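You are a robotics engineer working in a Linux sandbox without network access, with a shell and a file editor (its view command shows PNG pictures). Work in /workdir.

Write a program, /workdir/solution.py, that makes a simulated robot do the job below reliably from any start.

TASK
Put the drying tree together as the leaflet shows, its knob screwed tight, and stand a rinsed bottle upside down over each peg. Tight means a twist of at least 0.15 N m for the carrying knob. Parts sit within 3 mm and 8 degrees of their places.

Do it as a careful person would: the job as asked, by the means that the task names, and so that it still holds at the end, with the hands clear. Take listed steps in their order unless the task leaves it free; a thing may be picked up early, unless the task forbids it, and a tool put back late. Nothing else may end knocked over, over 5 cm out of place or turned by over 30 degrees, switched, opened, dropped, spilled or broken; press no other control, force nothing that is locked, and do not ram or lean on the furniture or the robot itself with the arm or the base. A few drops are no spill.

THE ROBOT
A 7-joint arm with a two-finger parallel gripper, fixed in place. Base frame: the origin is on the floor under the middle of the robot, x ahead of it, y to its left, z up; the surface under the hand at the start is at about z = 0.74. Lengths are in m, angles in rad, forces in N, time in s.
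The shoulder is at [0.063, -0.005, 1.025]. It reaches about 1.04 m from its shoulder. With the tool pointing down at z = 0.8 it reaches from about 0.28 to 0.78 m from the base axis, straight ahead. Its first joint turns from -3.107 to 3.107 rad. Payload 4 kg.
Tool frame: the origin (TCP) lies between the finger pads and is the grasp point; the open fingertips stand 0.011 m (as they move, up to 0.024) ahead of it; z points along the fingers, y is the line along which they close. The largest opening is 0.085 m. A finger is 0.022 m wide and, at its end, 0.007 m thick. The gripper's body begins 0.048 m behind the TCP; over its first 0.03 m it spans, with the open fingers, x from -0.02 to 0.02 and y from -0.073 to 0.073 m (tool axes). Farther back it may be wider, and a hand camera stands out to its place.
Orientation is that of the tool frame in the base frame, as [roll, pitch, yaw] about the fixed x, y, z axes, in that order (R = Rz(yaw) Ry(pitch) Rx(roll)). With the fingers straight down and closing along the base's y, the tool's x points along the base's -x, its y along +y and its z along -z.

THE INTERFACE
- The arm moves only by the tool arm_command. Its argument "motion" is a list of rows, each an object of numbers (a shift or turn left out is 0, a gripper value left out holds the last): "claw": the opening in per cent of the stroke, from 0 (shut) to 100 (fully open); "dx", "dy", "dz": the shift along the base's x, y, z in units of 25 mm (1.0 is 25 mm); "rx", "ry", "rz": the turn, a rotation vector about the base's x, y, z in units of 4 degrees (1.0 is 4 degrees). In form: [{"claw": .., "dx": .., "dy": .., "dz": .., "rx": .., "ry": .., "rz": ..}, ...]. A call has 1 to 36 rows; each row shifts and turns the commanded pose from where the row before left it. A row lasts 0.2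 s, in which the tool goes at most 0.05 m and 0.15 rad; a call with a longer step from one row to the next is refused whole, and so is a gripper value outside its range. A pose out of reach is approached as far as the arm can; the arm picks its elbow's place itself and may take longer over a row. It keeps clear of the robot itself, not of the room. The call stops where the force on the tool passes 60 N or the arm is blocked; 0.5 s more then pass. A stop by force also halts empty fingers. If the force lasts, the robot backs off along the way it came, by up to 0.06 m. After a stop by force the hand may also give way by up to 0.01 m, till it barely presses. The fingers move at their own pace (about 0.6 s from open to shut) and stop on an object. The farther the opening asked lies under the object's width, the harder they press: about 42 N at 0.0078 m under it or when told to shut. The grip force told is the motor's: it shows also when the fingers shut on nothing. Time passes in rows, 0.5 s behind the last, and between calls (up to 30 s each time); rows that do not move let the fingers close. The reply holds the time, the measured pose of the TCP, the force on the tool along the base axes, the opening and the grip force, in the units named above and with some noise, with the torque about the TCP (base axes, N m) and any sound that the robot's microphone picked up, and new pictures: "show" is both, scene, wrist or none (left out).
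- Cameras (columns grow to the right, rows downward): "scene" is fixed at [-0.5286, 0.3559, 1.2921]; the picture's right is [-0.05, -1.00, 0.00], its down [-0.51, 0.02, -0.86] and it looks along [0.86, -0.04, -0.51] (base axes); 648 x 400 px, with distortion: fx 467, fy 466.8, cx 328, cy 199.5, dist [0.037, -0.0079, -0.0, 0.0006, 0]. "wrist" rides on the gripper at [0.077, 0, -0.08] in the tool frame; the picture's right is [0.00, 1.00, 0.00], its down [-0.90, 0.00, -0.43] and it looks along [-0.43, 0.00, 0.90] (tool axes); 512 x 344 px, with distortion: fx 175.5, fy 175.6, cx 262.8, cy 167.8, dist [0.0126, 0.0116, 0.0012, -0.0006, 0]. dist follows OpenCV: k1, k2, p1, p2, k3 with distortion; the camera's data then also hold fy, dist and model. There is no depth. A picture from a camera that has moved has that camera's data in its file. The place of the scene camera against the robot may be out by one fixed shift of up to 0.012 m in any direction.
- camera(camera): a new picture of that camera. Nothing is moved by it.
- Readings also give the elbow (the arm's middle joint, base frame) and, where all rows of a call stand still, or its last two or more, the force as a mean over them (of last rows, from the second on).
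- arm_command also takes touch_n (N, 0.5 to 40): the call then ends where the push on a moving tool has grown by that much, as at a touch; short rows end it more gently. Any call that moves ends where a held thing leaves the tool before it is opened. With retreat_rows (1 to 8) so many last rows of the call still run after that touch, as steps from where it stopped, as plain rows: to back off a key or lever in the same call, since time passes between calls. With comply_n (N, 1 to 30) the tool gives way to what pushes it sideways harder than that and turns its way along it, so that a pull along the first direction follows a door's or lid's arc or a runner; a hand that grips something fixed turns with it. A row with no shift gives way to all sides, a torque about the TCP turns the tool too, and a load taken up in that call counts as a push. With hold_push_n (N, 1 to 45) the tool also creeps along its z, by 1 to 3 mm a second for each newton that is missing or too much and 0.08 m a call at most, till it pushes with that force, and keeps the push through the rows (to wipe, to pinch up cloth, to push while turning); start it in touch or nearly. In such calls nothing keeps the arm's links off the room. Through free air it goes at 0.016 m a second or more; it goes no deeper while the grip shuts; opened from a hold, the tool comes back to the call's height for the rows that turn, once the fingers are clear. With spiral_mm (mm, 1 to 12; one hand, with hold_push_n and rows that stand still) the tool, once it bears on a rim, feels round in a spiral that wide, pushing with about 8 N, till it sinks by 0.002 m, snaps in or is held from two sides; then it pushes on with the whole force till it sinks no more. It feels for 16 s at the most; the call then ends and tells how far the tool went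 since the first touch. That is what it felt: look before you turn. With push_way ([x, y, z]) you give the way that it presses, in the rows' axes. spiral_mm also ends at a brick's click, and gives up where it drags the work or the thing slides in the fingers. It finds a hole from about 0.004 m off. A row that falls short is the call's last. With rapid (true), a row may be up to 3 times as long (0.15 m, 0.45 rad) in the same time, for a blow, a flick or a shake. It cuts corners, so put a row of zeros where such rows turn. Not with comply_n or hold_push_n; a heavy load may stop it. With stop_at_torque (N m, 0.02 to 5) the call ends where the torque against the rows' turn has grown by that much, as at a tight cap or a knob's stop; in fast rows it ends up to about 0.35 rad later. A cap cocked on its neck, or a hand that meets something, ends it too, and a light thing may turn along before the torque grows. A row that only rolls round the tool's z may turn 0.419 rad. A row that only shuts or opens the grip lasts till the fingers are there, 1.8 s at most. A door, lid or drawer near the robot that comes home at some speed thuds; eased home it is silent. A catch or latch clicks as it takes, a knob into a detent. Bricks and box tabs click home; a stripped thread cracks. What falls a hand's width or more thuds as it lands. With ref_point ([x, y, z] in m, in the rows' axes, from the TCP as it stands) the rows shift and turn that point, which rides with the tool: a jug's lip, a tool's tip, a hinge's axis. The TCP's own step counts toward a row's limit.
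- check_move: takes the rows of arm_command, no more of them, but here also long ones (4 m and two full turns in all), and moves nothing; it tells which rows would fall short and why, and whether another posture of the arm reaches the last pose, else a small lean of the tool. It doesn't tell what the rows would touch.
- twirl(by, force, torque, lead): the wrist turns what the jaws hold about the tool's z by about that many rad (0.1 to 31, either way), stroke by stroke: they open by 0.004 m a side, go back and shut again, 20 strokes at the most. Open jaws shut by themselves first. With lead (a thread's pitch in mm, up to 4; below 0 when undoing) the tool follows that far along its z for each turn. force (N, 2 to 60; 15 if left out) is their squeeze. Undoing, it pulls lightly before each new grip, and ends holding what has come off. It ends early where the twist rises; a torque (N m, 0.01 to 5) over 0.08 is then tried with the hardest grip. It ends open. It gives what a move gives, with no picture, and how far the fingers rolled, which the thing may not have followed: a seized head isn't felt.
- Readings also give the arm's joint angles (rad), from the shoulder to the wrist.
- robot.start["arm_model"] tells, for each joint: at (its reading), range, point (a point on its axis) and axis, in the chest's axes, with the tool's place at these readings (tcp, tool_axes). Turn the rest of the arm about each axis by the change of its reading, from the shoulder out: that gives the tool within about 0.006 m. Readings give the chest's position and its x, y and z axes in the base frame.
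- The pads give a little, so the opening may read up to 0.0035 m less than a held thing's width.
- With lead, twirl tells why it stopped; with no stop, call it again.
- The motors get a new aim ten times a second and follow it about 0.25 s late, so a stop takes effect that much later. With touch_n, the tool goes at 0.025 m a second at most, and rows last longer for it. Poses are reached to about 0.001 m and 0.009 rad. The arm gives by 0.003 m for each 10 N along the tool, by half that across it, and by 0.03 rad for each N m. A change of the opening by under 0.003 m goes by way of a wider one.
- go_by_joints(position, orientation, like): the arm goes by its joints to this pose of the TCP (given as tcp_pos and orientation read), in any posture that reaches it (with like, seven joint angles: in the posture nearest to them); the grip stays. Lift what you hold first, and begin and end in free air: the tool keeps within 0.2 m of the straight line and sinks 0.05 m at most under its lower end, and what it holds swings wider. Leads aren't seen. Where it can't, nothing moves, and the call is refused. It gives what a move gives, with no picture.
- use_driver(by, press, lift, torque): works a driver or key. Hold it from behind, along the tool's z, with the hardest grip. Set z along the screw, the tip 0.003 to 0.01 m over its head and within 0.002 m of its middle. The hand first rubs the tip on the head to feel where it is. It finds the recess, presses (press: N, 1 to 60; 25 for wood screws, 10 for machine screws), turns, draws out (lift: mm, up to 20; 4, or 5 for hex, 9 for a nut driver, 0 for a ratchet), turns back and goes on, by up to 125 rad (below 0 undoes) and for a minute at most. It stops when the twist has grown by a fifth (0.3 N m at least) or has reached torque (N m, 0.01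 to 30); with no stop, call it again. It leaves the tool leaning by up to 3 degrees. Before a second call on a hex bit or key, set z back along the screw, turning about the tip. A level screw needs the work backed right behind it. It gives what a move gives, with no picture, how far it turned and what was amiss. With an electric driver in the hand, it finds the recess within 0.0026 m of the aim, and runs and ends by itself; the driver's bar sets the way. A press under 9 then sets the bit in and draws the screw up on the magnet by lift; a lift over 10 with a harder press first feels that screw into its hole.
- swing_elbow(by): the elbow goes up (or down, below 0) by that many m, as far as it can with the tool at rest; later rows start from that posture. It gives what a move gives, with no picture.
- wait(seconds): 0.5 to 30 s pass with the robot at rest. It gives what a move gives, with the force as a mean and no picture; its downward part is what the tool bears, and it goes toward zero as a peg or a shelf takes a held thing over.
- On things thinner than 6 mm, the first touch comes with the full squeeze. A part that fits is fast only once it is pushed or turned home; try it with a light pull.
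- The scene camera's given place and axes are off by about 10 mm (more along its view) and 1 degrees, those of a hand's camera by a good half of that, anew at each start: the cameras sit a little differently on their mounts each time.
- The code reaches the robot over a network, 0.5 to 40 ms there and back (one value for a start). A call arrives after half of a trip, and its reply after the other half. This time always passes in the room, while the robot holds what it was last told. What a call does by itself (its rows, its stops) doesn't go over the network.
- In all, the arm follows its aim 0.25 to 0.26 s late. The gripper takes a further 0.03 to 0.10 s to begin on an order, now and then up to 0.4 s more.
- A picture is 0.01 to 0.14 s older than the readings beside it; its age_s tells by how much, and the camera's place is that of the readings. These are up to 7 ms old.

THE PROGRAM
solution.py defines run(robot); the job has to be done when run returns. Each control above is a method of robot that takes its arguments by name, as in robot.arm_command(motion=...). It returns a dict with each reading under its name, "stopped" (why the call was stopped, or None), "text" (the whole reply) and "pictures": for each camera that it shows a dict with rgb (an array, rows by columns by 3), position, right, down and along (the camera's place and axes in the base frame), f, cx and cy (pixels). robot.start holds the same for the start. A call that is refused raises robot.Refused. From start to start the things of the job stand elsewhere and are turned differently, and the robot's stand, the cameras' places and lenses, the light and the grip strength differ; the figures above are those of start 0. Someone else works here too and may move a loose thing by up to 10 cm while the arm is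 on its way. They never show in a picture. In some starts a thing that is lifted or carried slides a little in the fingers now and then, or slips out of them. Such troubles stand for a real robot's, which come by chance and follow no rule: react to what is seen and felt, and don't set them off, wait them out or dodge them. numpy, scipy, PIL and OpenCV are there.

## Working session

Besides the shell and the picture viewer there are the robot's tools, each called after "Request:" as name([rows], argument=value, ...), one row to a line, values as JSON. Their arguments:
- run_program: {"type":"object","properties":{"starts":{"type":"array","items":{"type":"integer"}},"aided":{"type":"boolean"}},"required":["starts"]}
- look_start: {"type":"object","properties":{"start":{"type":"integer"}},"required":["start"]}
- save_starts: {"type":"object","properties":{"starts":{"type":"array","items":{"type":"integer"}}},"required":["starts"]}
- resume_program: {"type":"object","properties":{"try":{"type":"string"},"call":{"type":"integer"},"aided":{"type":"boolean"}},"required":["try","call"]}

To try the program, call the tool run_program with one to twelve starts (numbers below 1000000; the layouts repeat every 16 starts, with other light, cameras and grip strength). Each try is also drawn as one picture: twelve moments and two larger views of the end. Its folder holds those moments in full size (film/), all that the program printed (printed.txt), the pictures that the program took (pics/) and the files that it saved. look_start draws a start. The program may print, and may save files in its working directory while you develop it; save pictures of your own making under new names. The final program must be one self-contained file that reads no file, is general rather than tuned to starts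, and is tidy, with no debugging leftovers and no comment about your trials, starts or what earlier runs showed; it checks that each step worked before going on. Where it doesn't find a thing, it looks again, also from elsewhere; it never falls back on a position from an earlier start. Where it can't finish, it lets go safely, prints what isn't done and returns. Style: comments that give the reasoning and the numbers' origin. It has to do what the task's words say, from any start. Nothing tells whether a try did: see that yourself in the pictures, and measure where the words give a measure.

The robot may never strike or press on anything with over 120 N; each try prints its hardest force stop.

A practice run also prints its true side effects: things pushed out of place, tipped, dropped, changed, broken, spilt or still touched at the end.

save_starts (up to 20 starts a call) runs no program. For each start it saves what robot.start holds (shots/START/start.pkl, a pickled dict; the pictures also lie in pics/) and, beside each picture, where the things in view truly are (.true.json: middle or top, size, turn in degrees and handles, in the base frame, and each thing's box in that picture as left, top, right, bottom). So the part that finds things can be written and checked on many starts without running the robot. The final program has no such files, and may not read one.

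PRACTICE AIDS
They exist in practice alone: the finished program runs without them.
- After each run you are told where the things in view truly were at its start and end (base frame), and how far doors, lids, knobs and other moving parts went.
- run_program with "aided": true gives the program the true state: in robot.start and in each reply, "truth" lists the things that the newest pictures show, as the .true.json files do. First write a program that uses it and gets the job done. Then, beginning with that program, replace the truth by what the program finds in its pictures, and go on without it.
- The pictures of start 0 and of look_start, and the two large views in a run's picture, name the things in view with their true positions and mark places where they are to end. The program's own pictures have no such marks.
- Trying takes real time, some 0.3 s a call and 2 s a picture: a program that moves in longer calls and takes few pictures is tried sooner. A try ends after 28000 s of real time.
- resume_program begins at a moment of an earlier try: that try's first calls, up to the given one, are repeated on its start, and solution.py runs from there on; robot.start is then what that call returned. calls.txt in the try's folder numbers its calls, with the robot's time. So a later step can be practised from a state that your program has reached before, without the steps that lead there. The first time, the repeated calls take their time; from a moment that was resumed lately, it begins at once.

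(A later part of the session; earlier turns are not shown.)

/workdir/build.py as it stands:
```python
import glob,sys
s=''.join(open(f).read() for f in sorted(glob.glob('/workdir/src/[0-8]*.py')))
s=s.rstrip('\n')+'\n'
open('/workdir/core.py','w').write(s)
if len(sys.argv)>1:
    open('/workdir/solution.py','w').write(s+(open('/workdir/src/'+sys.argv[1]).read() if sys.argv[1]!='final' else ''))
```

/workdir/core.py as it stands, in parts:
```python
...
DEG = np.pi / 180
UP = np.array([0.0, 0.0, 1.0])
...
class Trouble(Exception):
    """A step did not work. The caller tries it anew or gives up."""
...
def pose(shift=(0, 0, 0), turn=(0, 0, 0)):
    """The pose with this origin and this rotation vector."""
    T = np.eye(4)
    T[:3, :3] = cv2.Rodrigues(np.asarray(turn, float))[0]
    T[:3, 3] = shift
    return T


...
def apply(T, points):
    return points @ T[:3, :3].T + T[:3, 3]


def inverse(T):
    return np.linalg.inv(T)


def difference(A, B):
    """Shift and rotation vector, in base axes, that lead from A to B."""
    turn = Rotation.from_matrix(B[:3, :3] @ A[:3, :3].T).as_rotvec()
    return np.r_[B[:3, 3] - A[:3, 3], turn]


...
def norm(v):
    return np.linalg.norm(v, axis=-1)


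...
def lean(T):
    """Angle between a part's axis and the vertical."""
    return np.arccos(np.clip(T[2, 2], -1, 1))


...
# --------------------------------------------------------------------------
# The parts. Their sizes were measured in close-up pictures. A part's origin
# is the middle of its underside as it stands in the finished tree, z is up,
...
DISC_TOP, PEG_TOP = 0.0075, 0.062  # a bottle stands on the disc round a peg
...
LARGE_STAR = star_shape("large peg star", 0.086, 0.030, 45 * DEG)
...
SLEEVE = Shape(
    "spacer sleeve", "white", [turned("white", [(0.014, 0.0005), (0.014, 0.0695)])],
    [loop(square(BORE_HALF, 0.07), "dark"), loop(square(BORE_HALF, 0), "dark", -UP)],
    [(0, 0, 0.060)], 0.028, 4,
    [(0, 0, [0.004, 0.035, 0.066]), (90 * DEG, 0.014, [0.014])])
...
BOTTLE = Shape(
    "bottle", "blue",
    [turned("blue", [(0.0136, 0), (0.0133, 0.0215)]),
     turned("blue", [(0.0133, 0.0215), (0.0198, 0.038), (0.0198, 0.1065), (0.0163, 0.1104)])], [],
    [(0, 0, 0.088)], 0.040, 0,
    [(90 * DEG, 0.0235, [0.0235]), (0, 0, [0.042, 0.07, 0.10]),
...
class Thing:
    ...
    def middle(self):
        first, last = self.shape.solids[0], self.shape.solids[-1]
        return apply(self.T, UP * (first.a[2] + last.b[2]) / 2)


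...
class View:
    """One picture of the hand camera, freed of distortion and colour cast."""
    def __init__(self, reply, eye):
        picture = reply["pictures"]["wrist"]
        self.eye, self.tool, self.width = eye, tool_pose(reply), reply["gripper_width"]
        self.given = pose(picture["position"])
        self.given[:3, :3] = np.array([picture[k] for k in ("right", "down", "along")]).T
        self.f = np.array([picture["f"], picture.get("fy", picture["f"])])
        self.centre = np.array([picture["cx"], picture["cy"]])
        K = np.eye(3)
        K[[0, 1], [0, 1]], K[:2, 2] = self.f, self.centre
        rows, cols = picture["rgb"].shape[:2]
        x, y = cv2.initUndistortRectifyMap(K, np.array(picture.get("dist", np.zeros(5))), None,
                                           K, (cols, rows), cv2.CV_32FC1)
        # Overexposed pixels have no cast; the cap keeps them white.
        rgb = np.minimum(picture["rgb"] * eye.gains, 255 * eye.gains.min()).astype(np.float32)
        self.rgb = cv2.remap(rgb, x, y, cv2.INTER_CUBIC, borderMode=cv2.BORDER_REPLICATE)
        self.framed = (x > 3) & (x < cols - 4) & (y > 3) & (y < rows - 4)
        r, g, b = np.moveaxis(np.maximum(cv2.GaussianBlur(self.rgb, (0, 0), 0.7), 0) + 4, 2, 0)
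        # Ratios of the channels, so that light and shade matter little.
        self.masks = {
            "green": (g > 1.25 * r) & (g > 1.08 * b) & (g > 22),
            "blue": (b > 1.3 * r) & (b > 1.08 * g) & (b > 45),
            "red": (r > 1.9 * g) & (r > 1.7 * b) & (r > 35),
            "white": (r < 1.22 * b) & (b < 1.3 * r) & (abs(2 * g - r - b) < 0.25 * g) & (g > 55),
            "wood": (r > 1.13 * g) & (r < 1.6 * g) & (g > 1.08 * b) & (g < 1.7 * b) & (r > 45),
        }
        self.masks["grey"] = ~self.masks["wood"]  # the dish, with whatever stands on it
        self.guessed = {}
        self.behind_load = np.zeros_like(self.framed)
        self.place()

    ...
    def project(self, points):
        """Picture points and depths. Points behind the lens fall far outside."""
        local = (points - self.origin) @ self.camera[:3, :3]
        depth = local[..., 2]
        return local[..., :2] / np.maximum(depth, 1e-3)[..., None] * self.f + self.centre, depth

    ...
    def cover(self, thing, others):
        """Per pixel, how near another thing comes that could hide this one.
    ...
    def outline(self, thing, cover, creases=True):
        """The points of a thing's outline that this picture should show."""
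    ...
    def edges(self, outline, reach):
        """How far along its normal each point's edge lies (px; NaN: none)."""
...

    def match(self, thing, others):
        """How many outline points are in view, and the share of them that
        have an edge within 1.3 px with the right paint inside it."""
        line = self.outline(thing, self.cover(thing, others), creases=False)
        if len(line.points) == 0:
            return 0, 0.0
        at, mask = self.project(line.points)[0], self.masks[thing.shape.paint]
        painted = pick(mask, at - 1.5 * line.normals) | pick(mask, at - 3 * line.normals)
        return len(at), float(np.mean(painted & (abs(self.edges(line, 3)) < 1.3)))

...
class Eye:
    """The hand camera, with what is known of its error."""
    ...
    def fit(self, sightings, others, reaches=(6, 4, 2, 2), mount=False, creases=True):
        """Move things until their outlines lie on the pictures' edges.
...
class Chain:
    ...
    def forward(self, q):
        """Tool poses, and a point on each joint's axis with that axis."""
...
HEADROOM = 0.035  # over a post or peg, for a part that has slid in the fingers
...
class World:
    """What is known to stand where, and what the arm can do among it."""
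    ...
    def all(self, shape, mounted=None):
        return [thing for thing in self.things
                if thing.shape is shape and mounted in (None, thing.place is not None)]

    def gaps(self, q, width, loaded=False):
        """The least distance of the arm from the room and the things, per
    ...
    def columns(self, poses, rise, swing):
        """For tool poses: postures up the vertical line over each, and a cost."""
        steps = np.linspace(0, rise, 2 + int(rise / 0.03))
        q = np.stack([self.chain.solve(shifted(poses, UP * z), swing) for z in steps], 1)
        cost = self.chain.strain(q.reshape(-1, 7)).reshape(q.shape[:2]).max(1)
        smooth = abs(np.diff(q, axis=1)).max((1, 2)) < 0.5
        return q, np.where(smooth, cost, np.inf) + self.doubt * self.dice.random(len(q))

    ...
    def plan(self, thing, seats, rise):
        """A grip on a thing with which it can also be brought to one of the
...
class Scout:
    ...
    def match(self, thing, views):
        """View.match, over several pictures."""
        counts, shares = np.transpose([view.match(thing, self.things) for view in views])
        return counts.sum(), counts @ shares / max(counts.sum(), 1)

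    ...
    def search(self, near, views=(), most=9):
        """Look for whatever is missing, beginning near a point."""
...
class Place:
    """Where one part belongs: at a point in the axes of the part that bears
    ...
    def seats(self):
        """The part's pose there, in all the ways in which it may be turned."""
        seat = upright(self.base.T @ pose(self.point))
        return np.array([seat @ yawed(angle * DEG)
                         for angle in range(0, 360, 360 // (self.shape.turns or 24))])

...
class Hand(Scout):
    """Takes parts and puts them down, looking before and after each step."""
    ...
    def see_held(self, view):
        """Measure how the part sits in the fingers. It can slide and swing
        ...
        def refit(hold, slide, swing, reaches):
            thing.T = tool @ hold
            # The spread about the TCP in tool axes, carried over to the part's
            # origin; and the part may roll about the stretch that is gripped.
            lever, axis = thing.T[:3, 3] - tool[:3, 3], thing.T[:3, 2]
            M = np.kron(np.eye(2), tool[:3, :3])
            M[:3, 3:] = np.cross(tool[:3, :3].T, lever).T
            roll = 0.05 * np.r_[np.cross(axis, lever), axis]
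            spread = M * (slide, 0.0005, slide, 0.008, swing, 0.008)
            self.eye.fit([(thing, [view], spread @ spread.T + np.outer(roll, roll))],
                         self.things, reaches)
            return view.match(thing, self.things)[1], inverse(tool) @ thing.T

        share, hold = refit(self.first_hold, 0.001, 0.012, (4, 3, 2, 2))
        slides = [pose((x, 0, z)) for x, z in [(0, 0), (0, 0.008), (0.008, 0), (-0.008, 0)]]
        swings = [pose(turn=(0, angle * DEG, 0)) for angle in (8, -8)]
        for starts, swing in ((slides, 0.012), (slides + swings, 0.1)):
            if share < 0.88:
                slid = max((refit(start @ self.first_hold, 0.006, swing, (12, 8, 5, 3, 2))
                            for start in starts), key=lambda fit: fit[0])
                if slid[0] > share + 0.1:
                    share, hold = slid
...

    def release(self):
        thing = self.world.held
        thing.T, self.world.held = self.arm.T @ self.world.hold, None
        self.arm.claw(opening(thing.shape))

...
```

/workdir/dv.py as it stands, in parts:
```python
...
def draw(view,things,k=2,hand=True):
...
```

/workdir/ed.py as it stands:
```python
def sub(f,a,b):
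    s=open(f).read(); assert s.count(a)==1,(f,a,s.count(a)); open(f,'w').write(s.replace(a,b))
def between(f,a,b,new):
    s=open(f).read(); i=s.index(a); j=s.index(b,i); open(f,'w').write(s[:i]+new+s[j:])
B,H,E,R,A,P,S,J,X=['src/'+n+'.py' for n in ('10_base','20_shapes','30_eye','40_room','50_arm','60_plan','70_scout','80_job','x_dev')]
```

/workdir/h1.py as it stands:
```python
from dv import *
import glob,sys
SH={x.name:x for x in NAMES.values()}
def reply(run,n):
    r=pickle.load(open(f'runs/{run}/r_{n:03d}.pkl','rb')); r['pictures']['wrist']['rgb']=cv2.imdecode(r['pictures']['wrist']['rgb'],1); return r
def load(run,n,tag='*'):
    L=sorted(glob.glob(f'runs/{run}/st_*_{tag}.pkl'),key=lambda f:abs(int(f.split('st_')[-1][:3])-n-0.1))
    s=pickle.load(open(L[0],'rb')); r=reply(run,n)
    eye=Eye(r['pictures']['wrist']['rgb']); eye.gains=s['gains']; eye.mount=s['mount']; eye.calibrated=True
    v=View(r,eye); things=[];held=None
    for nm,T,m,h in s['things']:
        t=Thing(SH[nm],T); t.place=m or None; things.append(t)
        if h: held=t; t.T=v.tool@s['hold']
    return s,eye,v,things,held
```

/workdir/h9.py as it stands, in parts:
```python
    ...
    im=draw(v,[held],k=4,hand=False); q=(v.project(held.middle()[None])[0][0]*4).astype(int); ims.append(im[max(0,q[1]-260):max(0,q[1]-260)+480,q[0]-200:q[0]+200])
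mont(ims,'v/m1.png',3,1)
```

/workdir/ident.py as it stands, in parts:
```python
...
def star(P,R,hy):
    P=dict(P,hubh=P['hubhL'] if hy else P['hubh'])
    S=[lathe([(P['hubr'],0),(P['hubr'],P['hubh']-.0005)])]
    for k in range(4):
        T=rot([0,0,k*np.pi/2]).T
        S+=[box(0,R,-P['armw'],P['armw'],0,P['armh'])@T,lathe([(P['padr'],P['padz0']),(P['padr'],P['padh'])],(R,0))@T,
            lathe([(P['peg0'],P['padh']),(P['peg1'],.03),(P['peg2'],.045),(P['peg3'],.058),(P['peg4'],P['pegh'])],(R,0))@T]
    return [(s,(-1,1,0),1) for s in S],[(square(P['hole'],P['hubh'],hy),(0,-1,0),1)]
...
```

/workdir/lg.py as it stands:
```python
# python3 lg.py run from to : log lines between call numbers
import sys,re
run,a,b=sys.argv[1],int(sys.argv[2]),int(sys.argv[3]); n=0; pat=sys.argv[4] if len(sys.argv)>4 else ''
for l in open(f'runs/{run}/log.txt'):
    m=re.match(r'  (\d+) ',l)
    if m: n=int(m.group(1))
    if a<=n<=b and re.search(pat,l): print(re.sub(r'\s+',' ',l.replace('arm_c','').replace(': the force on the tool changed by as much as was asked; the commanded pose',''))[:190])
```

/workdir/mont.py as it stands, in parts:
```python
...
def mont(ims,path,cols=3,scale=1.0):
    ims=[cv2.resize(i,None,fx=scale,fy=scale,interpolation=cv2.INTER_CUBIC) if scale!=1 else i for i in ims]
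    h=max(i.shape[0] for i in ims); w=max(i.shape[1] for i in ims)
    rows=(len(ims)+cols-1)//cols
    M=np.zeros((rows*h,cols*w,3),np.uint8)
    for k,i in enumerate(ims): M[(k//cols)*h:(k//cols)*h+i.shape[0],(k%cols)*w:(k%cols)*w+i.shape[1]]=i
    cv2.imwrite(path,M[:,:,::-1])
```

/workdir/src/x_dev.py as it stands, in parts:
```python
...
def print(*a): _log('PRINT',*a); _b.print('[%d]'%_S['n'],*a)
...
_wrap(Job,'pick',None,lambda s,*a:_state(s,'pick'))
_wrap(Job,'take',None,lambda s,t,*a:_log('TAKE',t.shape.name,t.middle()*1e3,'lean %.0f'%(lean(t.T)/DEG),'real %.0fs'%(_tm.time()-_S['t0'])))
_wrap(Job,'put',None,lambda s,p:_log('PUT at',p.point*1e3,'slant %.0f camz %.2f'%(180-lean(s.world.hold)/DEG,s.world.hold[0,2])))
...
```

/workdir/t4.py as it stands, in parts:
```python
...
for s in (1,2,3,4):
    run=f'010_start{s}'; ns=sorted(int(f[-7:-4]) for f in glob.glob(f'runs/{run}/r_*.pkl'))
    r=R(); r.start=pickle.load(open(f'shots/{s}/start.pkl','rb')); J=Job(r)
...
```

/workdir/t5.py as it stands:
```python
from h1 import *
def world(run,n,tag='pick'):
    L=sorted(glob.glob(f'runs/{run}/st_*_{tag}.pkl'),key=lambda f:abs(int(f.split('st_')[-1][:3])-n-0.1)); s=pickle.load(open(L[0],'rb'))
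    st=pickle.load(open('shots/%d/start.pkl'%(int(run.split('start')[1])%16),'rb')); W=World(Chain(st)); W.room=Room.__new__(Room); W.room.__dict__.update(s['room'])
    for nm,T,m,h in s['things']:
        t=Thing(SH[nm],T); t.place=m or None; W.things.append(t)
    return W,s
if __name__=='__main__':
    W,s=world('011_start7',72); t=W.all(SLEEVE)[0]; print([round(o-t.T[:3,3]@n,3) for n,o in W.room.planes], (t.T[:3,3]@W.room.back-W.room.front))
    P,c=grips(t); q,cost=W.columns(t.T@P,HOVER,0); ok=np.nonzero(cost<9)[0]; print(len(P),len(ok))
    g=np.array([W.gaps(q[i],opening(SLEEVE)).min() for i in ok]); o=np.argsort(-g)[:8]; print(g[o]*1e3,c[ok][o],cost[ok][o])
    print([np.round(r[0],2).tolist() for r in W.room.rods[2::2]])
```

```bash
cd /workdir && cat > h10.py <<'E'
from t5 import *
ims=[]
for run,n in (('011_start7',72),('011_start3',103),('011_start3',112),('011_start3',122),('011_start3',132),('011_start5',146),('011_start8',102),('011_start4',193)):
    W,s=world(run,n); 
    if not W.all(SLEEVE): print(run,n,'none'); continue
    t=W.all(SLEEVE)[0]; ns=[k for k in sorted(int(f[-7:-4]) for f in glob.glob(f'runs/{run}/r_*.pkl')) if k<=s['n']][-8:] if run[-1]!='7' else sorted(int(f[-7:-4]) for f in glob.glob(f'runs/{run}/r_*.pkl'))[4:16]
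    eye=Eye(reply(run,2)['pictures']['wrist']['rgb']); eye.mount=s['mount']; eye.calibrated=True
    V=[View(reply(run,k),eye) for k in ns]; M=[v.match(t,W.things) for v in V]; print(run,s['n'],(t.middle()*1e3).round(),'lean %.0f'%(lean(t.T)/DEG),['%d/%.2f'%m for m in M])
    v=V[int(np.argmax([m[0]*m[1] for m in M]))]; im=draw(v,[t],k=3,hand=False); q=(v.project(t.middle()[None])[0][0]*3).astype(int); im=np.pad(im,((200,200),(200,200),(0,0))); ims.append(im[q[1]:q[1]+400,q[0]:q[0]+400])
mont(ims,'v/m1.png',4,1)
E
python3 h10.py; cat > h11.py <<'E'
from t5 import *
import re
W,s=world('011_start10',280)
ok=[];no=[]
for f in glob.glob('runs/01[01]_*/log.txt'):
    for l in open(f):
        m=re.search(r' q (\[.*?\])',l)
        if m: ok.append(eval(m.group(1)))
        if 'REFUSED' in l: no.append(eval(l.split('->')[1]))
ok=np.array(ok); no=np.unique(np.array(no),axis=0)
for nm,q in (('ok',ok),('no',no)):
    e=W.chain.forward(q)[1][:,3]; d=np.hypot(e[:,0]+.05,e[:,2]-1.56); m=np.hypot(e[:,0]+.07,e[:,1]-.162); o=np.argsort(m)[:9]
    print(nm,len(q)); print(np.c_[q[o,:4],e[o],d[o],m[o]].round(3))
    if nm=='ok': o=np.argsort(-q[:,0])[:6]; print(np.c_[q[o,:4],e[o],d[o],m[o]].round(3))
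E
python3 h11.py
```

```text
011_start7 72 [148. 852. 754.] lean 90 ['0/0.00', '10/0.60', '0/0.00', '0/0.00', '0/0.00', '57/0.53', '52/0.46', '0/0.00', '39/0.77', '0/0.00', '25/0.80', '0/0.00']
011_start3 104 [299. 128. 754.] lean 90 ['47/0.43', '45/0.47', '42/0.55', '27/0.00', '5/0.60', '10/0.40', '48/0.73', '45/0.73']
011_start3 112 [300. 128. 754.] lean 90 ['27/0.07', '5/0.60', '10/0.40', '48/0.71', '45/0.73', '87/0.24', '49/0.71', '45/0.71']
011_start3 121 [300. 128. 754.] lean 90 ['48/0.73', '45/0.73', '87/0.24', '48/0.71', '45/0.71', '85/0.01', '48/0.75', '44/0.75']
011_start3 132 [308. 417. 754.] lean 90 ['26/0.62', '27/0.81', '0/0.00', '27/0.59', '27/0.81', '0/0.00', '27/0.67', '28/0.79']
011_start5 146 [556. 568. 754.] lean 90 ['0/0.00', '55/0.73', '0/0.00', '0/0.00', '0/0.00', '0/0.00', '59/0.36', '50/0.70']
011_start8 102 [ 55. 874. 754.] lean 90 ['53/0.55', '0/0.00', '0/0.00', '0/0.00', '0/0.00', '0/0.00', '54/0.72', '22/0.59']
011_start4 193 [362. 351. 769.] lean 80 ['53/0.23', '53/0.19', '53/0.15', '37/0.76', '29/0.72', '25/0.36', '36/0.75', '44/0.77']
ok 1603
[[ 1.66  0.4   0.    1.83  0.05  0.16  1.41  0.18  0.12]
 [ 1.66  0.46 -0.05  1.78  0.05  0.19  1.4   0.19  0.12]
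 [ 1.64  0.47 -0.03  2.14  0.05  0.19  1.4   0.19  0.12]
 [ 1.67  0.56 -0.03  1.78  0.04  0.22  1.38  0.2   0.13]
 [ 1.61  0.42 -0.04  1.52  0.06  0.17  1.41  0.19  0.13]
 [ 1.67  0.57  0.03  1.56  0.04  0.23  1.38  0.2   0.13]
 [ 1.6   0.34 -0.08  1.96  0.06  0.14  1.42  0.18  0.13]
 [ 1.59  0.33 -0.09  1.96  0.06  0.14  1.42  0.18  0.14]
 [ 1.57  0.38  0.    1.37  0.07  0.16  1.42  0.18  0.14]]
[[ 2.2  -0.78  1.38  1.57  0.24 -0.23  1.33  0.37  0.5 ]
 [ 1.99  0.06  0.46  1.72  0.05  0.03  1.45  0.15  0.18]
 [ 1.7   0.94  0.    1.38  0.02  0.34  1.27  0.3   0.2 ]
 [ 1.69  0.9  -0.01  1.82  0.03  0.33  1.29  0.28  0.19]
 [ 1.68  0.7   0.02  2.14  0.04  0.27  1.35  0.23  0.15]
 [ 1.68  0.69 -0.03  1.82  0.04  0.27  1.35  0.23  0.15]]
no 8
[[ 1.72  0.37  0.    1.96  0.04  0.15  1.42  0.17  0.11]
 [ 1.66  0.32  0.    1.73  0.05  0.13  1.42  0.17  0.13]
 [ 1.67  0.29  0.    1.91  0.05  0.12  1.43  0.17  0.13]
 [ 1.56  0.06  0.    1.71  0.07  0.03  1.45  0.16  0.19]
 [-0.37 -0.03  0.    1.82  0.05 -0.    1.45  0.15  0.2 ]
 [-0.37 -0.03  0.    1.82  0.05 -0.    1.45  0.15  0.2 ]
 [-0.12  0.12  0.    1.82  0.11 -0.01  1.44  0.2   0.25]
 [ 0.52  0.65 -0.03  1.22  0.28  0.12  1.36  0.39  0.36]]
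```

View /workdir/v/m1.png

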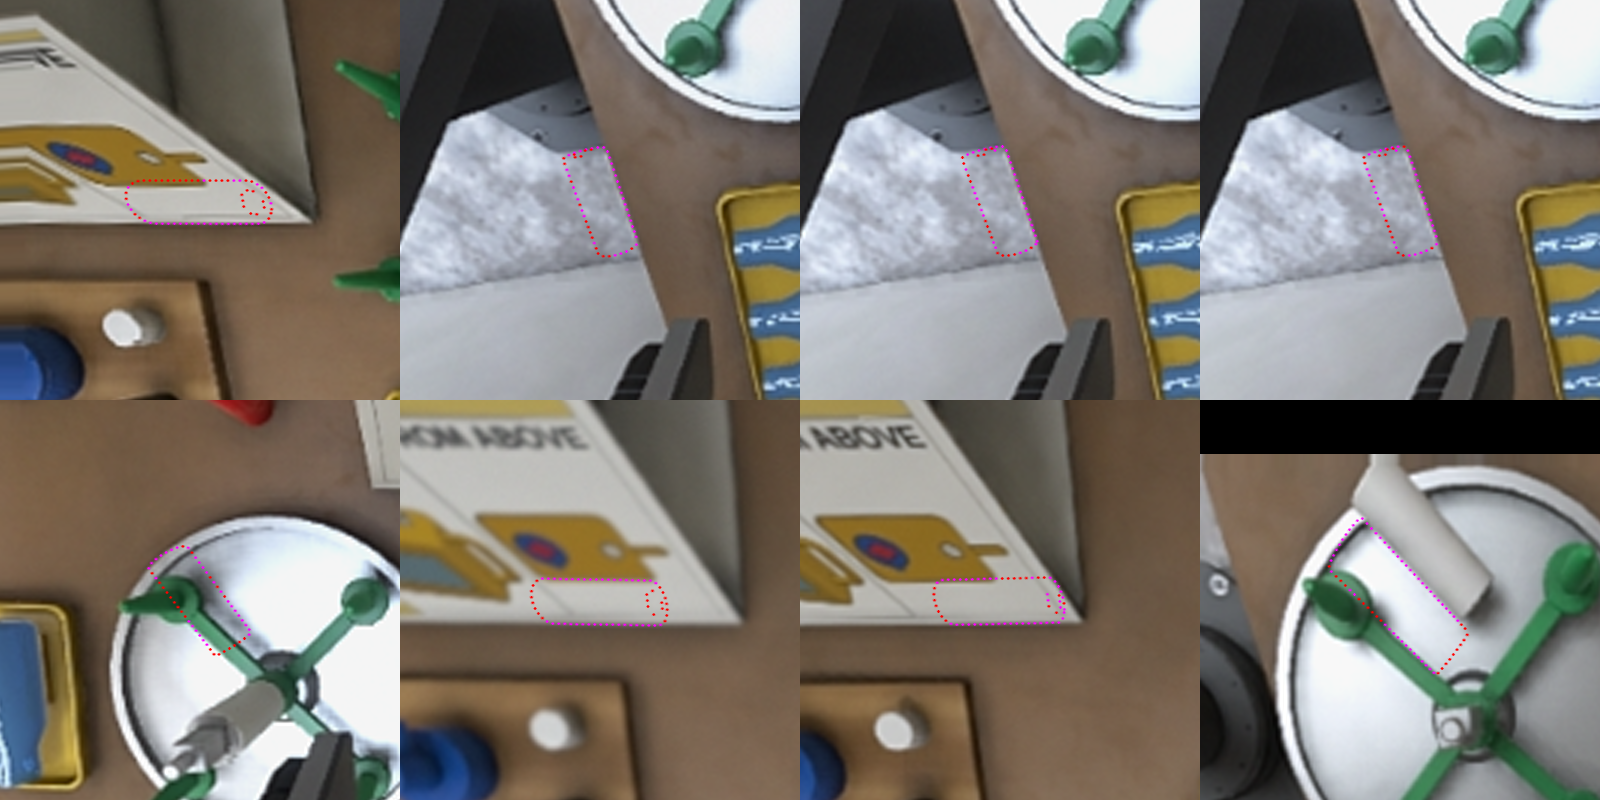

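```bash
cd /workdir && python3 lg.py 011_start9 176 192 | cut -c1-140; cat > t6.py <<'E'
from t5 import *
W,s=world('011_start9',176); b=min(W.all(BOTTLE),key=lambda t:norm(t.middle()-(0.46,0.282,0.825))); star=W.all(LARGE_STAR)[0]
pl=min([Place(BOTTLE,star,(x,y,DISC_TOP),PEG_TOP) for x,y,_ in star.shape.grips],key=lambda p:norm(p.seats()[0][:3,3]-b.T[:3,3]))
g,q=W.plan(b,pl.seats(),pl.depth+HEADROOM); W.held,W.hold=b,inverse(g); print(lean(g)/DEG,g[:3,3])
q,c=W.columns(pl.seats()@g,pl.depth+HEADROOM,0)
for i in np.nonzero(c<9)[0]: print(i,c[i].round(2),W.gaps(q[i],.052)*1e3,W.gaps(q[i,-1:],.052,True)*1e3)
E
python3 t6.py
```

```text
 176 522s pic d [0. 0.1 0.2] z280.1 F [-0.3, -0.21, 0.1] w51.9 
 TREE drip d [-0.7 -0.4 -0.2] lean 0.0/0 yaw 0.8 120/1.00 large [-1. 0.5 0.3] lean 0.2/0 yaw -0.4 91/0.98 small [ 0. -0.5 0.5] lean 0.1/0 ya
 TREE drip d [-0.7 -0.1 -0.2] lean 0.0/0 yaw 0.8 121/1.00 large [-1.2 0.9 0.3] lean 0.2/0 yaw -0.3 93/0.99 small [0. 0. 0.5] lean 0.2/0 yaw 
 TREE drip d [-1. -0.1 -0.2] lean 0.0/0 yaw 0.8 164/1.00 large [-1.4 0.9 0.3] lean 0.1/0 yaw -0.4 177/0.98 small [-0.6 0.1 0.4] lean 0.2/0 y
 TRACK bottle [ 0.2 0.1 -2.3] lean 0.5/180 53/0.77 53/0.77 52/1.00 off [ 2.7 -1.6 -2.3] 
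PRINT Trouble: the bottle does not sit right 
TAKE bottle [ 73. 543.5 763.6] lean 90 real 747s 
 177 524s claw61 d [ 0. 0. -0.1] z280.0 F [-0.09, -0.22, -0.03] w51.9 
 178 527s go_by d [-360.5 290. -160.6] q [1.38, 1.02, -0.05, 0.87, -0.15, 1.55, 2.56] z119.4 F [-0.4, 0.3, -0.9] w51.9 
 179 528s pic d [ 0.4 -0.1 0.3] z119.7 F [-0.08, 0.06, 0.07] w51.9 
 TRACK bottle [-0.4 0.3 -0.6] lean 90.0/90 127/1.00 
 SETTLE bottle [-0.4 0.3 -0.6] lean 90.0/90 127/1.00 
 181 529s d [0.1 1.4 0.6] res [-0.3 1.1 0.5 0.1 0.1 -0.1] z120.3 F [0.3, -0.1, 0.6] w51.9 
 182 532s touch d [ 1.4 -2.6 -81.2] res [ 1.1 -1.5 -0.7 0. 0. 0.3] z39.1 F [0.2, -0.7, 0.4] w51.9 
 183 534s claw0 d [0. 0.1 0.3] z39.4 F [0.0, -0.06, 0.2] w40.1 
 184 535s d [-1.2 0.4 81. ] res [-1.2 0.4 0.1 0. 0. 0. ] z120.4 F [-0.1, 0.1, -0.6] w40.1 
PUT at [60.8 60.8 7.5] slant 70 camz -0.94 
PRINT Trouble: no free pose within reach 
PUT at [60.8 60.8 7.5] slant 70 camz -0.94 
PRINT Trouble: no free pose within reach 
PUT at [60.8 60.8 7.5] slant 70 camz -0.94 
PRINT Trouble: no free pose within reach 
SET DOWN 
 185 538s go_by d [-3.2 3.6 -2.1] q [1.49, 1.2, 0.02, 0.49, -0.05, 1.88, 2.41] z118.3 F [-1.3, -0.3, 0.3] w40.1 
 186 542s touch d [ 1. -1. -74.3] res [ 0.8 -1.1 0.1 0.1 0.1 -0. ] z44.0 F [0.1, -0.7, 0.0] w40.1 
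 187 544s touch d [-1.1 1.9 -2.7] res [-0.3 0.8 4.4 -0.1 -0.4 0.1] z41.3 F [0.0, -0.7, 0.3] w40.1 stopped in row 8 now lies on the ro stoppe
 188 544s claw61 d [ 0. 0. -0.1] z41.2 F [0.24, 0.01, -0.11] w52.2 
 189 546s d [-0.3 -0.3 76. ] res [-0.3 -0.3 -1.1 0.1 0. -0.1] z117.2 F [-0.3, 0.0, 0.1] w52.2 
TAKE bottle [532.5 54.6 764.3] lean 90 real 774s 
 190 547s claw61 d [ 0.2 -0.1 -0.5] z116.7 F [-0.18, -0.25, 0.03] w52.2 
 191 549s go_by d [ 0.8 3.7 210. ] q [1.48, 0.85, -0.04, 0.49, 0.0, 1.94, 2.39] z326.7 F [0.0, -0.7, 0.8] w52.2 
 192 557s go_by d [ 319.6 -171.3 -80.4] q [0.92, 0.9, 0.0, 0.72, 0.14, 1.87, -0.12] z246.3 F [0.0, 0.4, 0.3] w52.2 
169.99999999999997 [-0.  -0.   0.1]
0 0.0 [-9.23 -2.96 23.18 52.08] [32.15]
1 0.0 [-23.66  -8.94  20.89  50.72] [32.15]
2 0.1 [-9.74 -3.32 23.07 52.05] [32.15]
4 0.35 [-9.54 -3.52 26.51 40.48] [27.16]
5 0.0 [-6.14  0.79 15.45 33.34] [26.69]
6 0.0 [ 2.22  2.37 10.86 30.93] [23.26]
7 0.0 [-0.14  5.45 13.36 33.4 ] [25.71]
8 0.0 [-7.97 -1.11 18.27 36.56] [27.78]
9 0.0 [-4.8   2.82 28.92 43.57] [28.94]
10 0.0 [ 5.1   9.67 33.81 53.62] [28.59]
11 0.0 [18.52 21.96 40.32 62.73] [30.17]
12 0.0 [23.41 32.87 49.23 68.83] [32.15]
13 0.0 [25.8  32.84 52.96 75.24] [32.15]
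14 0.0 [23.84 32.03 48.74 68.99] [32.15]
15 0.0 [17.79 21.28 40.03 62.88] [29.48]
16 0.0 [ 4.31  9.08 33.72 53.9 ] [27.98]
17 0.0 [-5.74  0.68 29.26 43.79] [28.22]
18 0.0 [-9.77 -3.72 18.5  36.68] [27.13]
19 0.0 [ 0.14  5.34 13.38 33.51] [25.84]
20 0.0 [ 2.27  2.45 10.86 30.93] [23.25]
21 0.0 [-5.47  2.72 15.22 33.23] [26.54]
22 0.0 [-8.05 -0.8  26.15 40.26] [27.84]
23 0.0 [ 1.3   6.48 30.87 47.28] [30.32]
```

```bash
cd /workdir && python3 - <<'E'
from ed import *
sub(E,'''            "red": (r > 1.9 * g) & (r > 1.7 * b) & (r > 35),
''','''            # Glare turns red into pink, which is bluer than wood.
            "red": ((r > 1.9 * g) & (r > 1.7 * b) | (r > 1.15 * g) & (b > g) & (r > b)) & (r > 35),
''')
sub(E,'''    def match(self, thing, others):
        """How many outline points are in view, and the share of them that
        have an edge within 1.3 px with the right paint inside it."""
''','''    def match(self, thing, others, any_paint=False):
        """How many outline points are in view, and the share of them that
        have an edge within 1.3 px, with the right paint inside it."""
''')
sub(E,'''        return len(at), float(np.mean(painted & (abs(self.edges(line, 3)) < 1.3)))''','''        return len(at), float(np.mean((painted | any_paint) & (abs(self.edges(line, 3)) < 1.3)))''')
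sub(J,'return view.match(thing, self.things)[1], inverse(tool) @ thing.T','return view.match(thing, self.things, any_paint=True)[1], inverse(tool) @ thing.T')
E
python3 build.py && cat > t7.py <<'E'
# see_held offline: no slide, and made-up slides (the believed hold is moved instead of the part)
from h1 import *
import multiprocessing as mp, collections
MID={'large peg star':.031,'small peg star':.031,'spacer sleeve':.035,'carrying knob':.034,'bottle':.0554}
def cases():
    out=[]
    for run in sorted(glob.glob('runs/011_start*')):
        run=run[5:]; L=open(f'runs/{run}/log.txt').read().split('\n'); n=0; fresh=False
        for l in L:
            if l.startswith('TAKE'): fresh=True
            if l[:2]=='  ' and l[2].isdigit(): n=int(l.split()[0])
            if l.startswith('  HELD') and fresh: out.append((run,n)); fresh=False
    return [c for c in out if c not in (('011_start4',92),)]
def one(a):
    run,n,slide,swing=a
    s,eye,v,things,held=load(run,n,'held'); h=Hand.__new__(Hand); h.eye=eye; h.things=things; h.world=World(None); h.world.things=things; h.world.held=held
    true=s['first']; g=-v.tool[2,:3]*(1,0,1); g/=norm(g)
    h.first_hold=h.world.hold=pose(-g*slide,(0,swing*DEG,0))@true; f0=h.first_hold; held.T=v.tool@f0
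    try: h.see_held(v); ok=1
    except Trouble: ok=0
    d=difference(v.tool@true,held.T); return held.shape.name[:6],ok,h.first_hold is not f0,norm(d[:2])*1e3,d[2]*1e3,norm(d[3:])/DEG,v.match(held,things,True)[1],run,n
if __name__=='__main__':
    C=cases(); bottles=[c for c in C if c[1]>140]; 
    for slide,swing in eval(sys.argv[1]):
        sel=C if (slide,swing)==(0,0) else [c for c in C if c[1]<=140][::2]+bottles[::4]
        with mp.Pool(2) as p: R=p.map(one,[(*c,slide/1e3,swing) for c in sel])
        print('slide',slide,'swing',swing)
        for nm in sorted({r[0] for r in R}):
            A=np.array([r[1:7] for r in R if r[0]==nm],float)
            print('  ',nm,len(A),'ok %d slid %d'%(A[:,0].sum(),A[:,1].sum()),'xy med %.1f max %.1f'%(np.median(A[:,2]),A[:,2].max()),'z max %.1f'%abs(A[:,3]).max(),'ang max %.1f'%A[:,4].max(),'share min',np.sort(A[:,5])[:3].round(2))
E
time python3 t7.py "[(0,0),(3,0),(8,0),(0,8),(4,-15)]"
```

```text
slide 0 swing 0
   bottle 44 ok 44 slid 2 xy med 1.3 max 12.8 z max 2.8 ang max 5.9 share min [0.84 0.85 0.86]
   carryi 7 ok 7 slid 0 xy med 0.6 max 0.9 z max 0.4 ang max 0.4 share min [0.93 1.   1.  ]
   large  12 ok 12 slid 0 xy med 0.8 max 1.4 z max 1.0 ang max 0.8 share min [0.76 0.81 0.84]
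   small  7 ok 7 slid 0 xy med 0.4 max 1.9 z max 0.5 ang max 1.2 share min [0.89 0.89 0.9 ]
   spacer 11 ok 11 slid 0 xy med 0.5 max 1.0 z max 0.7 ang max 1.5 share min [0.78 0.86 0.87]
slide 3 swing 0
   bottle 11 ok 11 slid 3 xy med 1.2 max 2.2 z max 2.9 ang max 1.1 share min [0.85 0.87 0.89]
   carryi 1 ok 1 slid 0 xy med 1.4 max 1.4 z max 1.4 ang max 0.1 share min [0.98]
   large  10 ok 10 slid 0 xy med 0.7 max 1.3 z max 1.0 ang max 0.9 share min [0.75 0.82 0.85]
   small  6 ok 6 slid 0 xy med 0.5 max 1.9 z max 0.6 ang max 1.2 share min [0.87 0.89 0.9 ]
   spacer 2 ok 2 slid 0 xy med 0.8 max 1.1 z max 1.3 ang max 0.4 share min [0.77 0.97]
slide 8 swing 0
   bottle 11 ok 11 slid 11 xy med 1.2 max 2.2 z max 2.8 ang max 1.1 share min [0.86 0.89 0.92]
   carryi 1 ok 1 slid 1 xy med 1.3 max 1.3 z max 1.1 ang max 0.2 share min [1.]
   large  10 ok 10 slid 5 xy med 0.8 max 1.2 z max 2.0 ang max 1.4 share min [0.76 0.77 0.83]
   small  6 ok 6 slid 1 xy med 0.4 max 1.9 z max 0.9 ang max 1.3 share min [0.84 0.89 0.9 ]
   spacer 2 ok 2 slid 2 xy med 0.5 max 0.8 z max 0.6 ang max 0.4 share min [0.83 0.96]
slide 0 swing 8
   bottle 11 ok 11 slid 11 xy med 1.9 max 8.0 z max 3.4 ang max 7.6 share min [0.87 0.87 0.89]
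   carryi 1 ok 1 slid 1 xy med 0.6 max 0.6 z max 6.8 ang max 7.3 share min [0.91]
   large  10 ok 10 slid 10 xy med 0.9 max 1.8 z max 0.8 ang max 1.9 share min [0.76 0.77 0.77]
   small  6 ok 6 slid 6 xy med 0.7 max 1.8 z max 0.5 ang max 1.5 share min [0.88 0.91 0.91]
   spacer 2 ok 2 slid 2 xy med 0.7 max 1.0 z max 4.6 ang max 7.3 share min [0.86 0.9 ]
slide 4 swing -15
   bottle 11 ok 11 slid 11 xy med 2.4 max 14.9 z max 4.2 ang max 14.8 share min [0.82 0.87 0.9 ]
   carryi 1 ok 1 slid 1 xy med 4.0 max 4.0 z max 9.2 ang max 5.8 share min [1.]
   large  10 ok 10 slid 10 xy med 0.7 max 1.3 z max 1.0 ang max 1.0 share min [0.75 0.82 0.84]
   small  6 ok 6 slid 6 xy med 0.4 max 1.9 z max 0.6 ang max 1.2 share min [0.89 0.9  0.91]
   spacer 2 ok 2 slid 2 xy med 1.7 max 3.1 z max 8.1 ang max 3.0 share min [0.78 0.97]
real	1m16.857s
user	2m22.073s
sys	0m1.191s
```

```bash
cd /workdir && cat > t8.py <<'E'
from t7 import *
def free(v,eye,things,thing,hold,slide,swing,reaches):
    tool=v.tool; thing.T=tool@hold; lever,axis=thing.T[:3,3]-tool[:3,3],thing.T[:3,2]
    M=np.kron(np.eye(2),tool[:3,:3]); M[:3,3:]=np.cross(tool[:3,:3].T,lever).T; roll=0.05*np.r_[np.cross(axis,lever),axis]
    sp=M*(slide,0.0005,slide,0.008,swing,0.008); eye.fit([(thing,[v],sp@sp.T+np.outer(roll,roll))],things,reaches); return inverse(tool)@thing.T
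def one(a):
    run,n=a; s,eye,v,things,held=load(run,n,'held'); f=s['first']; r=reply(run,n)
    c=min([np.array(u['centre']) for u in r['truth'] if NAMES.get(u['name']) is held.shape],key=lambda c:norm(c-held.middle()))
    held.T=v.tool@f; e0=apply(held.T,UP*.0554)-c; out=[]
    for sl,sw,re in ((.001,.012,(4,3,2,2)),(.006,.1,(4,3,2,2,2))):
        h=free(v,eye,things,held,f,sl,sw,re); d=difference(f,h); line=v.outline(held,v.cover(held,things),False); m=v.edges(line,3)
        out+=[d[0]*1e3,d[2]*1e3,d[4]/DEG,v.match(held,things,True)[1],np.nanmedian(abs(m))]
    return run[9:],n,180-lean(f)/DEG,f[0,2],(v.tool[:3,:3].T@e0*1e3),out
if __name__=='__main__':
    with mp.Pool(2) as p: R=p.map(one,[c for c in cases() if c[1]>140])
    for r in R[::2]: print(r[0],r[1],'sl %.0f'%r[2],'kin err',r[4].round(1),'| tight dx %.1f dz %.1f sw %.1f sh %.2f med %.2f | free dx %.1f dz %.1f sw %.1f sh %.2f med %.2f'%tuple(r[5]))
    A=np.array([r[5] for r in R]); print(A.mean(0),A.std(0)); print([(r[0],r[1],np.round(r[5][3],2)) for r in R if r[5][3]<.85])
E
python3 t8.py
```

```text
10 161 sl 80 kin err [-1.8  0.3  0.6] | tight dx 0.5 dz -1.1 sw -0.1 sh 0.85 med 0.43 | free dx 1.7 dz 1.1 sw -2.5 sh 0.95 med 0.28
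10 213 sl 62 kin err [-1.  -0.2  0.3] | tight dx 0.4 dz 0.1 sw 0.1 sh 1.00 med 0.10 | free dx 0.4 dz 0.1 sw 0.1 sh 1.00 med 0.10
10 262 sl 55 kin err [-0.9  0.1  0.6] | tight dx -0.1 dz 0.0 sw 0.1 sh 0.99 med 0.17 | free dx 0.0 dz -0.4 sw 0.8 sh 1.00 med 0.17
10 386 sl 62 kin err [-0.8  0.1  0.8] | tight dx 0.7 dz -0.4 sw 0.2 sh 1.00 med 0.13 | free dx 0.7 dz -0.3 sw -0.0 sh 1.00 med 0.12
11 151 sl 90 kin err [0.1 0.5 0.7] | tight dx -1.0 dz -1.5 sw -0.3 sh 0.84 med 0.14 | free dx -0.9 dz -1.4 sw -0.1 sh 0.85 med 0.14
11 204 sl 80 kin err [-0.1 -0.4  1. ] | tight dx 0.0 dz -0.7 sw -0.0 sh 1.00 med 0.20 | free dx 0.0 dz -0.2 sw -0.4 sh 1.00 med 0.20
11 264 sl 62 kin err [-0.8 -0.8  0. ] | tight dx 0.5 dz -0.9 sw 0.3 sh 1.00 med 0.17 | free dx 0.6 dz -1.1 sw 0.5 sh 1.00 med 0.15
11 318 sl 80 kin err [0.5 0.2 0.9] | tight dx -0.4 dz -1.7 sw -0.1 sh 1.00 med 0.15 | free dx -0.3 dz -0.9 sw -0.9 sh 1.00 med 0.16
11 445 sl 80 kin err [ 0.4 -0.5  0.9] | tight dx -0.7 dz -0.5 sw -0.2 sh 1.00 med 0.20 | free dx -0.6 dz 0.2 sw -0.9 sh 1.00 med 0.20
12 147 sl 62 kin err [-0.1  0.3  1.3] | tight dx 0.1 dz -0.0 sw -0.0 sh 0.93 med 0.18 | free dx 0.0 dz 0.4 sw -0.6 sh 0.92 med 0.16
12 199 sl 62 kin err [-1.1  1.  -0.1] | tight dx 0.4 dz 0.5 sw -0.1 sh 0.99 med 0.36 | free dx 0.1 dz 2.0 sw -2.1 sh 1.00 med 0.25
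12 251 sl 62 kin err [-1.  -0.3 -0.2] | tight dx 0.2 dz 1.2 sw -0.1 sh 0.99 med 0.18 | free dx 0.3 dz 0.9 sw 0.4 sh 0.99 med 0.17
12 303 sl 55 kin err [-1.8  0.8  0.2] | tight dx 1.8 dz 0.3 sw 0.5 sh 0.99 med 0.18 | free dx 2.0 dz -0.2 sw 1.6 sh 0.99 med 0.15
13 156 sl 55 kin err [-1.9 -0.6 -0. ] | tight dx 1.5 dz 0.3 sw 0.2 sh 0.99 med 0.20 | free dx 1.4 dz 0.7 sw -0.5 sh 0.99 med 0.18
13 210 sl 62 kin err [-1.6 -0.6  0.8] | tight dx 1.3 dz -0.1 sw 0.3 sh 0.99 med 0.23 | free dx 1.4 dz -0.1 sw 0.3 sh 0.98 med 0.23
13 263 sl 55 kin err [-0.8  0.   0.1] | tight dx 1.0 dz -0.0 sw 0.3 sh 1.00 med 0.15 | free dx 1.1 dz -0.3 sw 0.8 sh 1.00 med 0.16
13 315 sl 62 kin err [-1.2  0.5 -0.1] | tight dx 0.7 dz 0.6 sw 0.1 sh 0.98 med 0.19 | free dx 0.8 dz 0.4 sw 0.3 sh 0.97 med 0.20
14 152 sl 80 kin err [-0.5 -0.4  1.5] | tight dx 0.0 dz -0.9 sw -0.5 sh 0.97 med 0.24 | free dx -0.1 dz 1.4 sw -2.3 sh 0.97 med 0.22
14 209 sl 90 kin err [1.6 0.3 0.7] | tight dx -2.6 dz -1.5 sw -0.3 sh 0.87 med 0.20 | free dx -3.2 dz -1.7 sw -1.1 sh 0.87 med 0.18
14 263 sl 62 kin err [-0.8  0.4  0.8] | tight dx 0.4 dz -1.0 sw 0.1 sh 1.00 med 0.17 | free dx 0.3 dz -0.2 sw -1.0 sh 0.99 med 0.15
14 315 sl 70 kin err [ 0.1 -1.   0.8] | tight dx -1.0 dz 0.5 sw -0.3 sh 1.00 med 0.15 | free dx -1.3 dz 1.6 sw -1.2 sh 1.00 med 0.14
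14 399 sl 20 kin err [-1.2 -0.3  2.2] | tight dx 1.1 dz -0.2 sw 0.5 sh 0.82 med 0.40 | free dx 3.3 dz -3.4 sw 3.7 sh 0.97 med 0.23
[ 0.36 -0.22  0.02  0.96  0.23  0.37  0.41 -0.67  0.97  0.2 ] [1.01 0.73 0.3  0.06 0.09 1.18 1.46 1.44 0.05 0.06]
[('10', 161, np.float64(0.85)), ('11', 151, np.float64(0.84)), ('11', 480, np.float64(0.78)), ('14', 399, np.float64(0.82))]
```

```bash
cd /workdir && python3 - <<'E'
from ed import *
sub(E,'''    def match(self, thing, others, any_paint=False):''','''    def match(self, thing, others):''')
sub(E,'''        return len(at), float(np.mean((painted | any_paint) & (abs(self.edges(line, 3)) < 1.3)))
''','''        return len(at), float(np.mean(painted & (abs(self.edges(line, 3)) < 1.3)))

    def closeness(self, thing, others):
        """A finer measure, from 0 to 1, of how well the outline lies on edges."""
        miss = self.edges(self.outline(thing, self.cover(thing, others), creases=False), 3)
        return np.nansum(np.exp(-miss ** 2)) / max(len(miss), 1)
''')
sub(J,'return view.match(thing, self.things, any_paint=True)[1], inverse(tool) @ thing.T','return view.closeness(thing, self.things), inverse(tool) @ thing.T')
between(J,'        share, hold = refit(self.first_hold, 0.001','    def release(','''        score, hold = refit(self.first_hold, 0.001, 0.012, (4, 3, 2, 2))
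        if score < 0.85:
            slides = [pose((x, 0, z)) for x, z in [(0, 0), (0, 0.008), (0.008, 0), (-0.008, 0)]]
            swings = [pose(turn=(0, angle * DEG, 0)) for angle in (7, -7, 15, -15)]
            bar = score + 0.12
            for starts, swing in ((slides, 0.012), (slides + swings, 0.1)):
                slid = max((refit(start @ self.first_hold, 0.006, swing, (12, 8, 5, 3, 2, 2))
                            for start in starts), key=lambda fit: fit[0])
                if slid[0] > bar:
                    score, hold = slid
                    self.first_hold, bar = hold, score + 0.04
        if score > 0.5:
            self.world.hold = hold
        thing.T = tool @ self.world.hold
        if score <= 0.5:
            raise Trouble(f"the {thing.shape.name} does not show in the fingers as it should")

''')
sub('t7.py','v.match(held,things,True)[1]','v.closeness(held,things)')
sub('t7.py',"np.sort(A[:,5])[:3].round(2))","np.sort(A[:,5])[:3].round(2),[(r[7][9:],r[8],round(r[3]),round(r[5])) for r in R if r[0]==nm and r[3]>4])")
sub('t7.py',"if c not in (('011_start4',92),)","if c not in (('011_start4',92),('011_start4',111))")
E
python3 build.py && time python3 t7.py "[(0,0),(3,0),(8,0),(0,8),(0,-5),(4,-15)]"
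```

```text
slide 0 swing 0
   bottle 44 ok 44 slid 4 xy med 1.3 max 12.8 z max 2.9 ang max 7.9 share min [0.73 0.75 0.77] [('11', 480, 13, 6), ('14', 178, 9, 8), ('14', 399, 4, 4)]
   carryi 7 ok 7 slid 0 xy med 0.6 max 0.9 z max 0.4 ang max 0.4 share min [0.84 0.88 0.95] []
   large  12 ok 12 slid 0 xy med 0.8 max 1.4 z max 1.0 ang max 0.8 share min [0.6  0.65 0.67] []
   small  7 ok 7 slid 0 xy med 0.4 max 1.9 z max 0.5 ang max 1.2 share min [0.72 0.74 0.75] []
   spacer 11 ok 11 slid 0 xy med 0.5 max 1.0 z max 0.7 ang max 1.5 share min [0.68 0.76 0.78] []
slide 3 swing 0
   bottle 11 ok 11 slid 4 xy med 1.2 max 2.2 z max 2.8 ang max 2.7 share min [0.79 0.79 0.81] []
   carryi 1 ok 1 slid 0 xy med 1.4 max 1.4 z max 1.4 ang max 0.1 share min [0.86] []
   large  10 ok 10 slid 0 xy med 0.7 max 1.3 z max 1.0 ang max 0.9 share min [0.59 0.63 0.66] []
   small  6 ok 6 slid 0 xy med 0.5 max 1.9 z max 0.6 ang max 1.2 share min [0.71 0.73 0.75] []
   spacer 2 ok 2 slid 0 xy med 0.8 max 1.1 z max 1.3 ang max 0.4 share min [0.64 0.89] []
slide 8 swing 0
   bottle 11 ok 11 slid 11 xy med 1.2 max 3.1 z max 2.8 ang max 2.6 share min [0.8  0.81 0.82] []
   carryi 1 ok 1 slid 1 xy med 1.1 max 1.1 z max 0.8 ang max 0.2 share min [0.9] []
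   large  10 ok 10 slid 5 xy med 0.8 max 1.2 z max 2.0 ang max 1.4 share min [0.6  0.6  0.62] []
   small  6 ok 6 slid 1 xy med 0.4 max 1.9 z max 0.9 ang max 1.3 share min [0.69 0.71 0.73] []
   spacer 2 ok 2 slid 2 xy med 0.4 max 0.5 z max 0.7 ang max 1.0 share min [0.73 0.91] []
slide 0 swing 8
   bottle 11 ok 11 slid 11 xy med 1.4 max 3.1 z max 3.0 ang max 2.6 share min [0.8  0.8  0.81] []
   carryi 1 ok 1 slid 1 xy med 0.3 max 0.3 z max 1.4 ang max 1.4 share min [0.87] []
   large  10 ok 10 slid 10 xy med 0.8 max 1.5 z max 1.1 ang max 0.7 share min [0.6  0.65 0.67] []
   small  6 ok 6 slid 6 xy med 0.5 max 1.8 z max 0.5 ang max 1.2 share min [0.72 0.74 0.75] []
   spacer 2 ok 2 slid 2 xy med 0.4 max 0.4 z max 0.9 ang max 1.0 share min [0.73 0.92] []
slide 0 swing -5
   bottle 11 ok 11 slid 6 xy med 2.2 max 6.5 z max 3.4 ang max 4.4 share min [0.69 0.77 0.81] [('11', 151, 5, 4), ('11', 445, 4, 4), ('13', 210, 7, 4), ('14', 315, 6, 4)]
   carryi 1 ok 1 slid 1 xy med 1.6 max 1.6 z max 2.6 ang max 1.5 share min [0.93] []
   large  10 ok 10 slid 1 xy med 1.0 max 1.7 z max 1.7 ang max 1.5 share min [0.59 0.61 0.63] []
   small  6 ok 6 slid 0 xy med 0.5 max 1.7 z max 0.4 ang max 1.2 share min [0.7  0.73 0.74] []
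   spacer 2 ok 2 slid 2 xy med 0.8 max 0.9 z max 3.4 ang max 4.4 share min [0.69 0.89] []
slide 4 swing -15
   bottle 11 ok 11 slid 11 xy med 1.5 max 3.5 z max 4.2 ang max 3.6 share min [0.78 0.8  0.8 ] []
   carryi 1 ok 1 slid 1 xy med 2.5 max 2.5 z max 5.2 ang max 3.3 share min [0.89] []
   large  10 ok 10 slid 10 xy med 0.7 max 1.3 z max 1.1 ang max 0.9 share min [0.59 0.64 0.65] []
   small  6 ok 6 slid 6 xy med 0.5 max 1.9 z max 0.5 ang max 1.2 share min [0.72 0.74 0.75] []
   spacer 2 ok 2 slid 2 xy med 0.9 max 1.6 z max 3.2 ang max 1.8 share min [0.62 0.91] []
real	4m12.425s
user	5m48.727s
sys	0m1.918s
```

```bash
cd /workdir && cat > h12.py <<'E'
from h1 import *
ims=[]
for run,n in (('011_start14',178),('011_start10',161),('011_start11',151),('011_start11',480),('011_start7',44),('011_start12',89)):
    s,eye,v,things,held=load(run,n,'held'); held.T=v.tool@s['first']; print(v.closeness(held,things))
    im=draw(v,[held],k=3,hand=False); ims.append(im[60:800,480:1080] if held.shape is BOTTLE else cv2.resize(im[0:900,350:1200],(600,635)))
ims=[np.pad(i,((0,740-i.shape[0]),(0,0),(0,0))) for i in ims]
mont(ims,'v/m1.png',3,.9)
E
python3 h12.py
```

```text
0.40787538699322573
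0.1517631418665964
0.34472933954861434
0.5170085722783736
0.5958943717245515
0.5970764092016265
```

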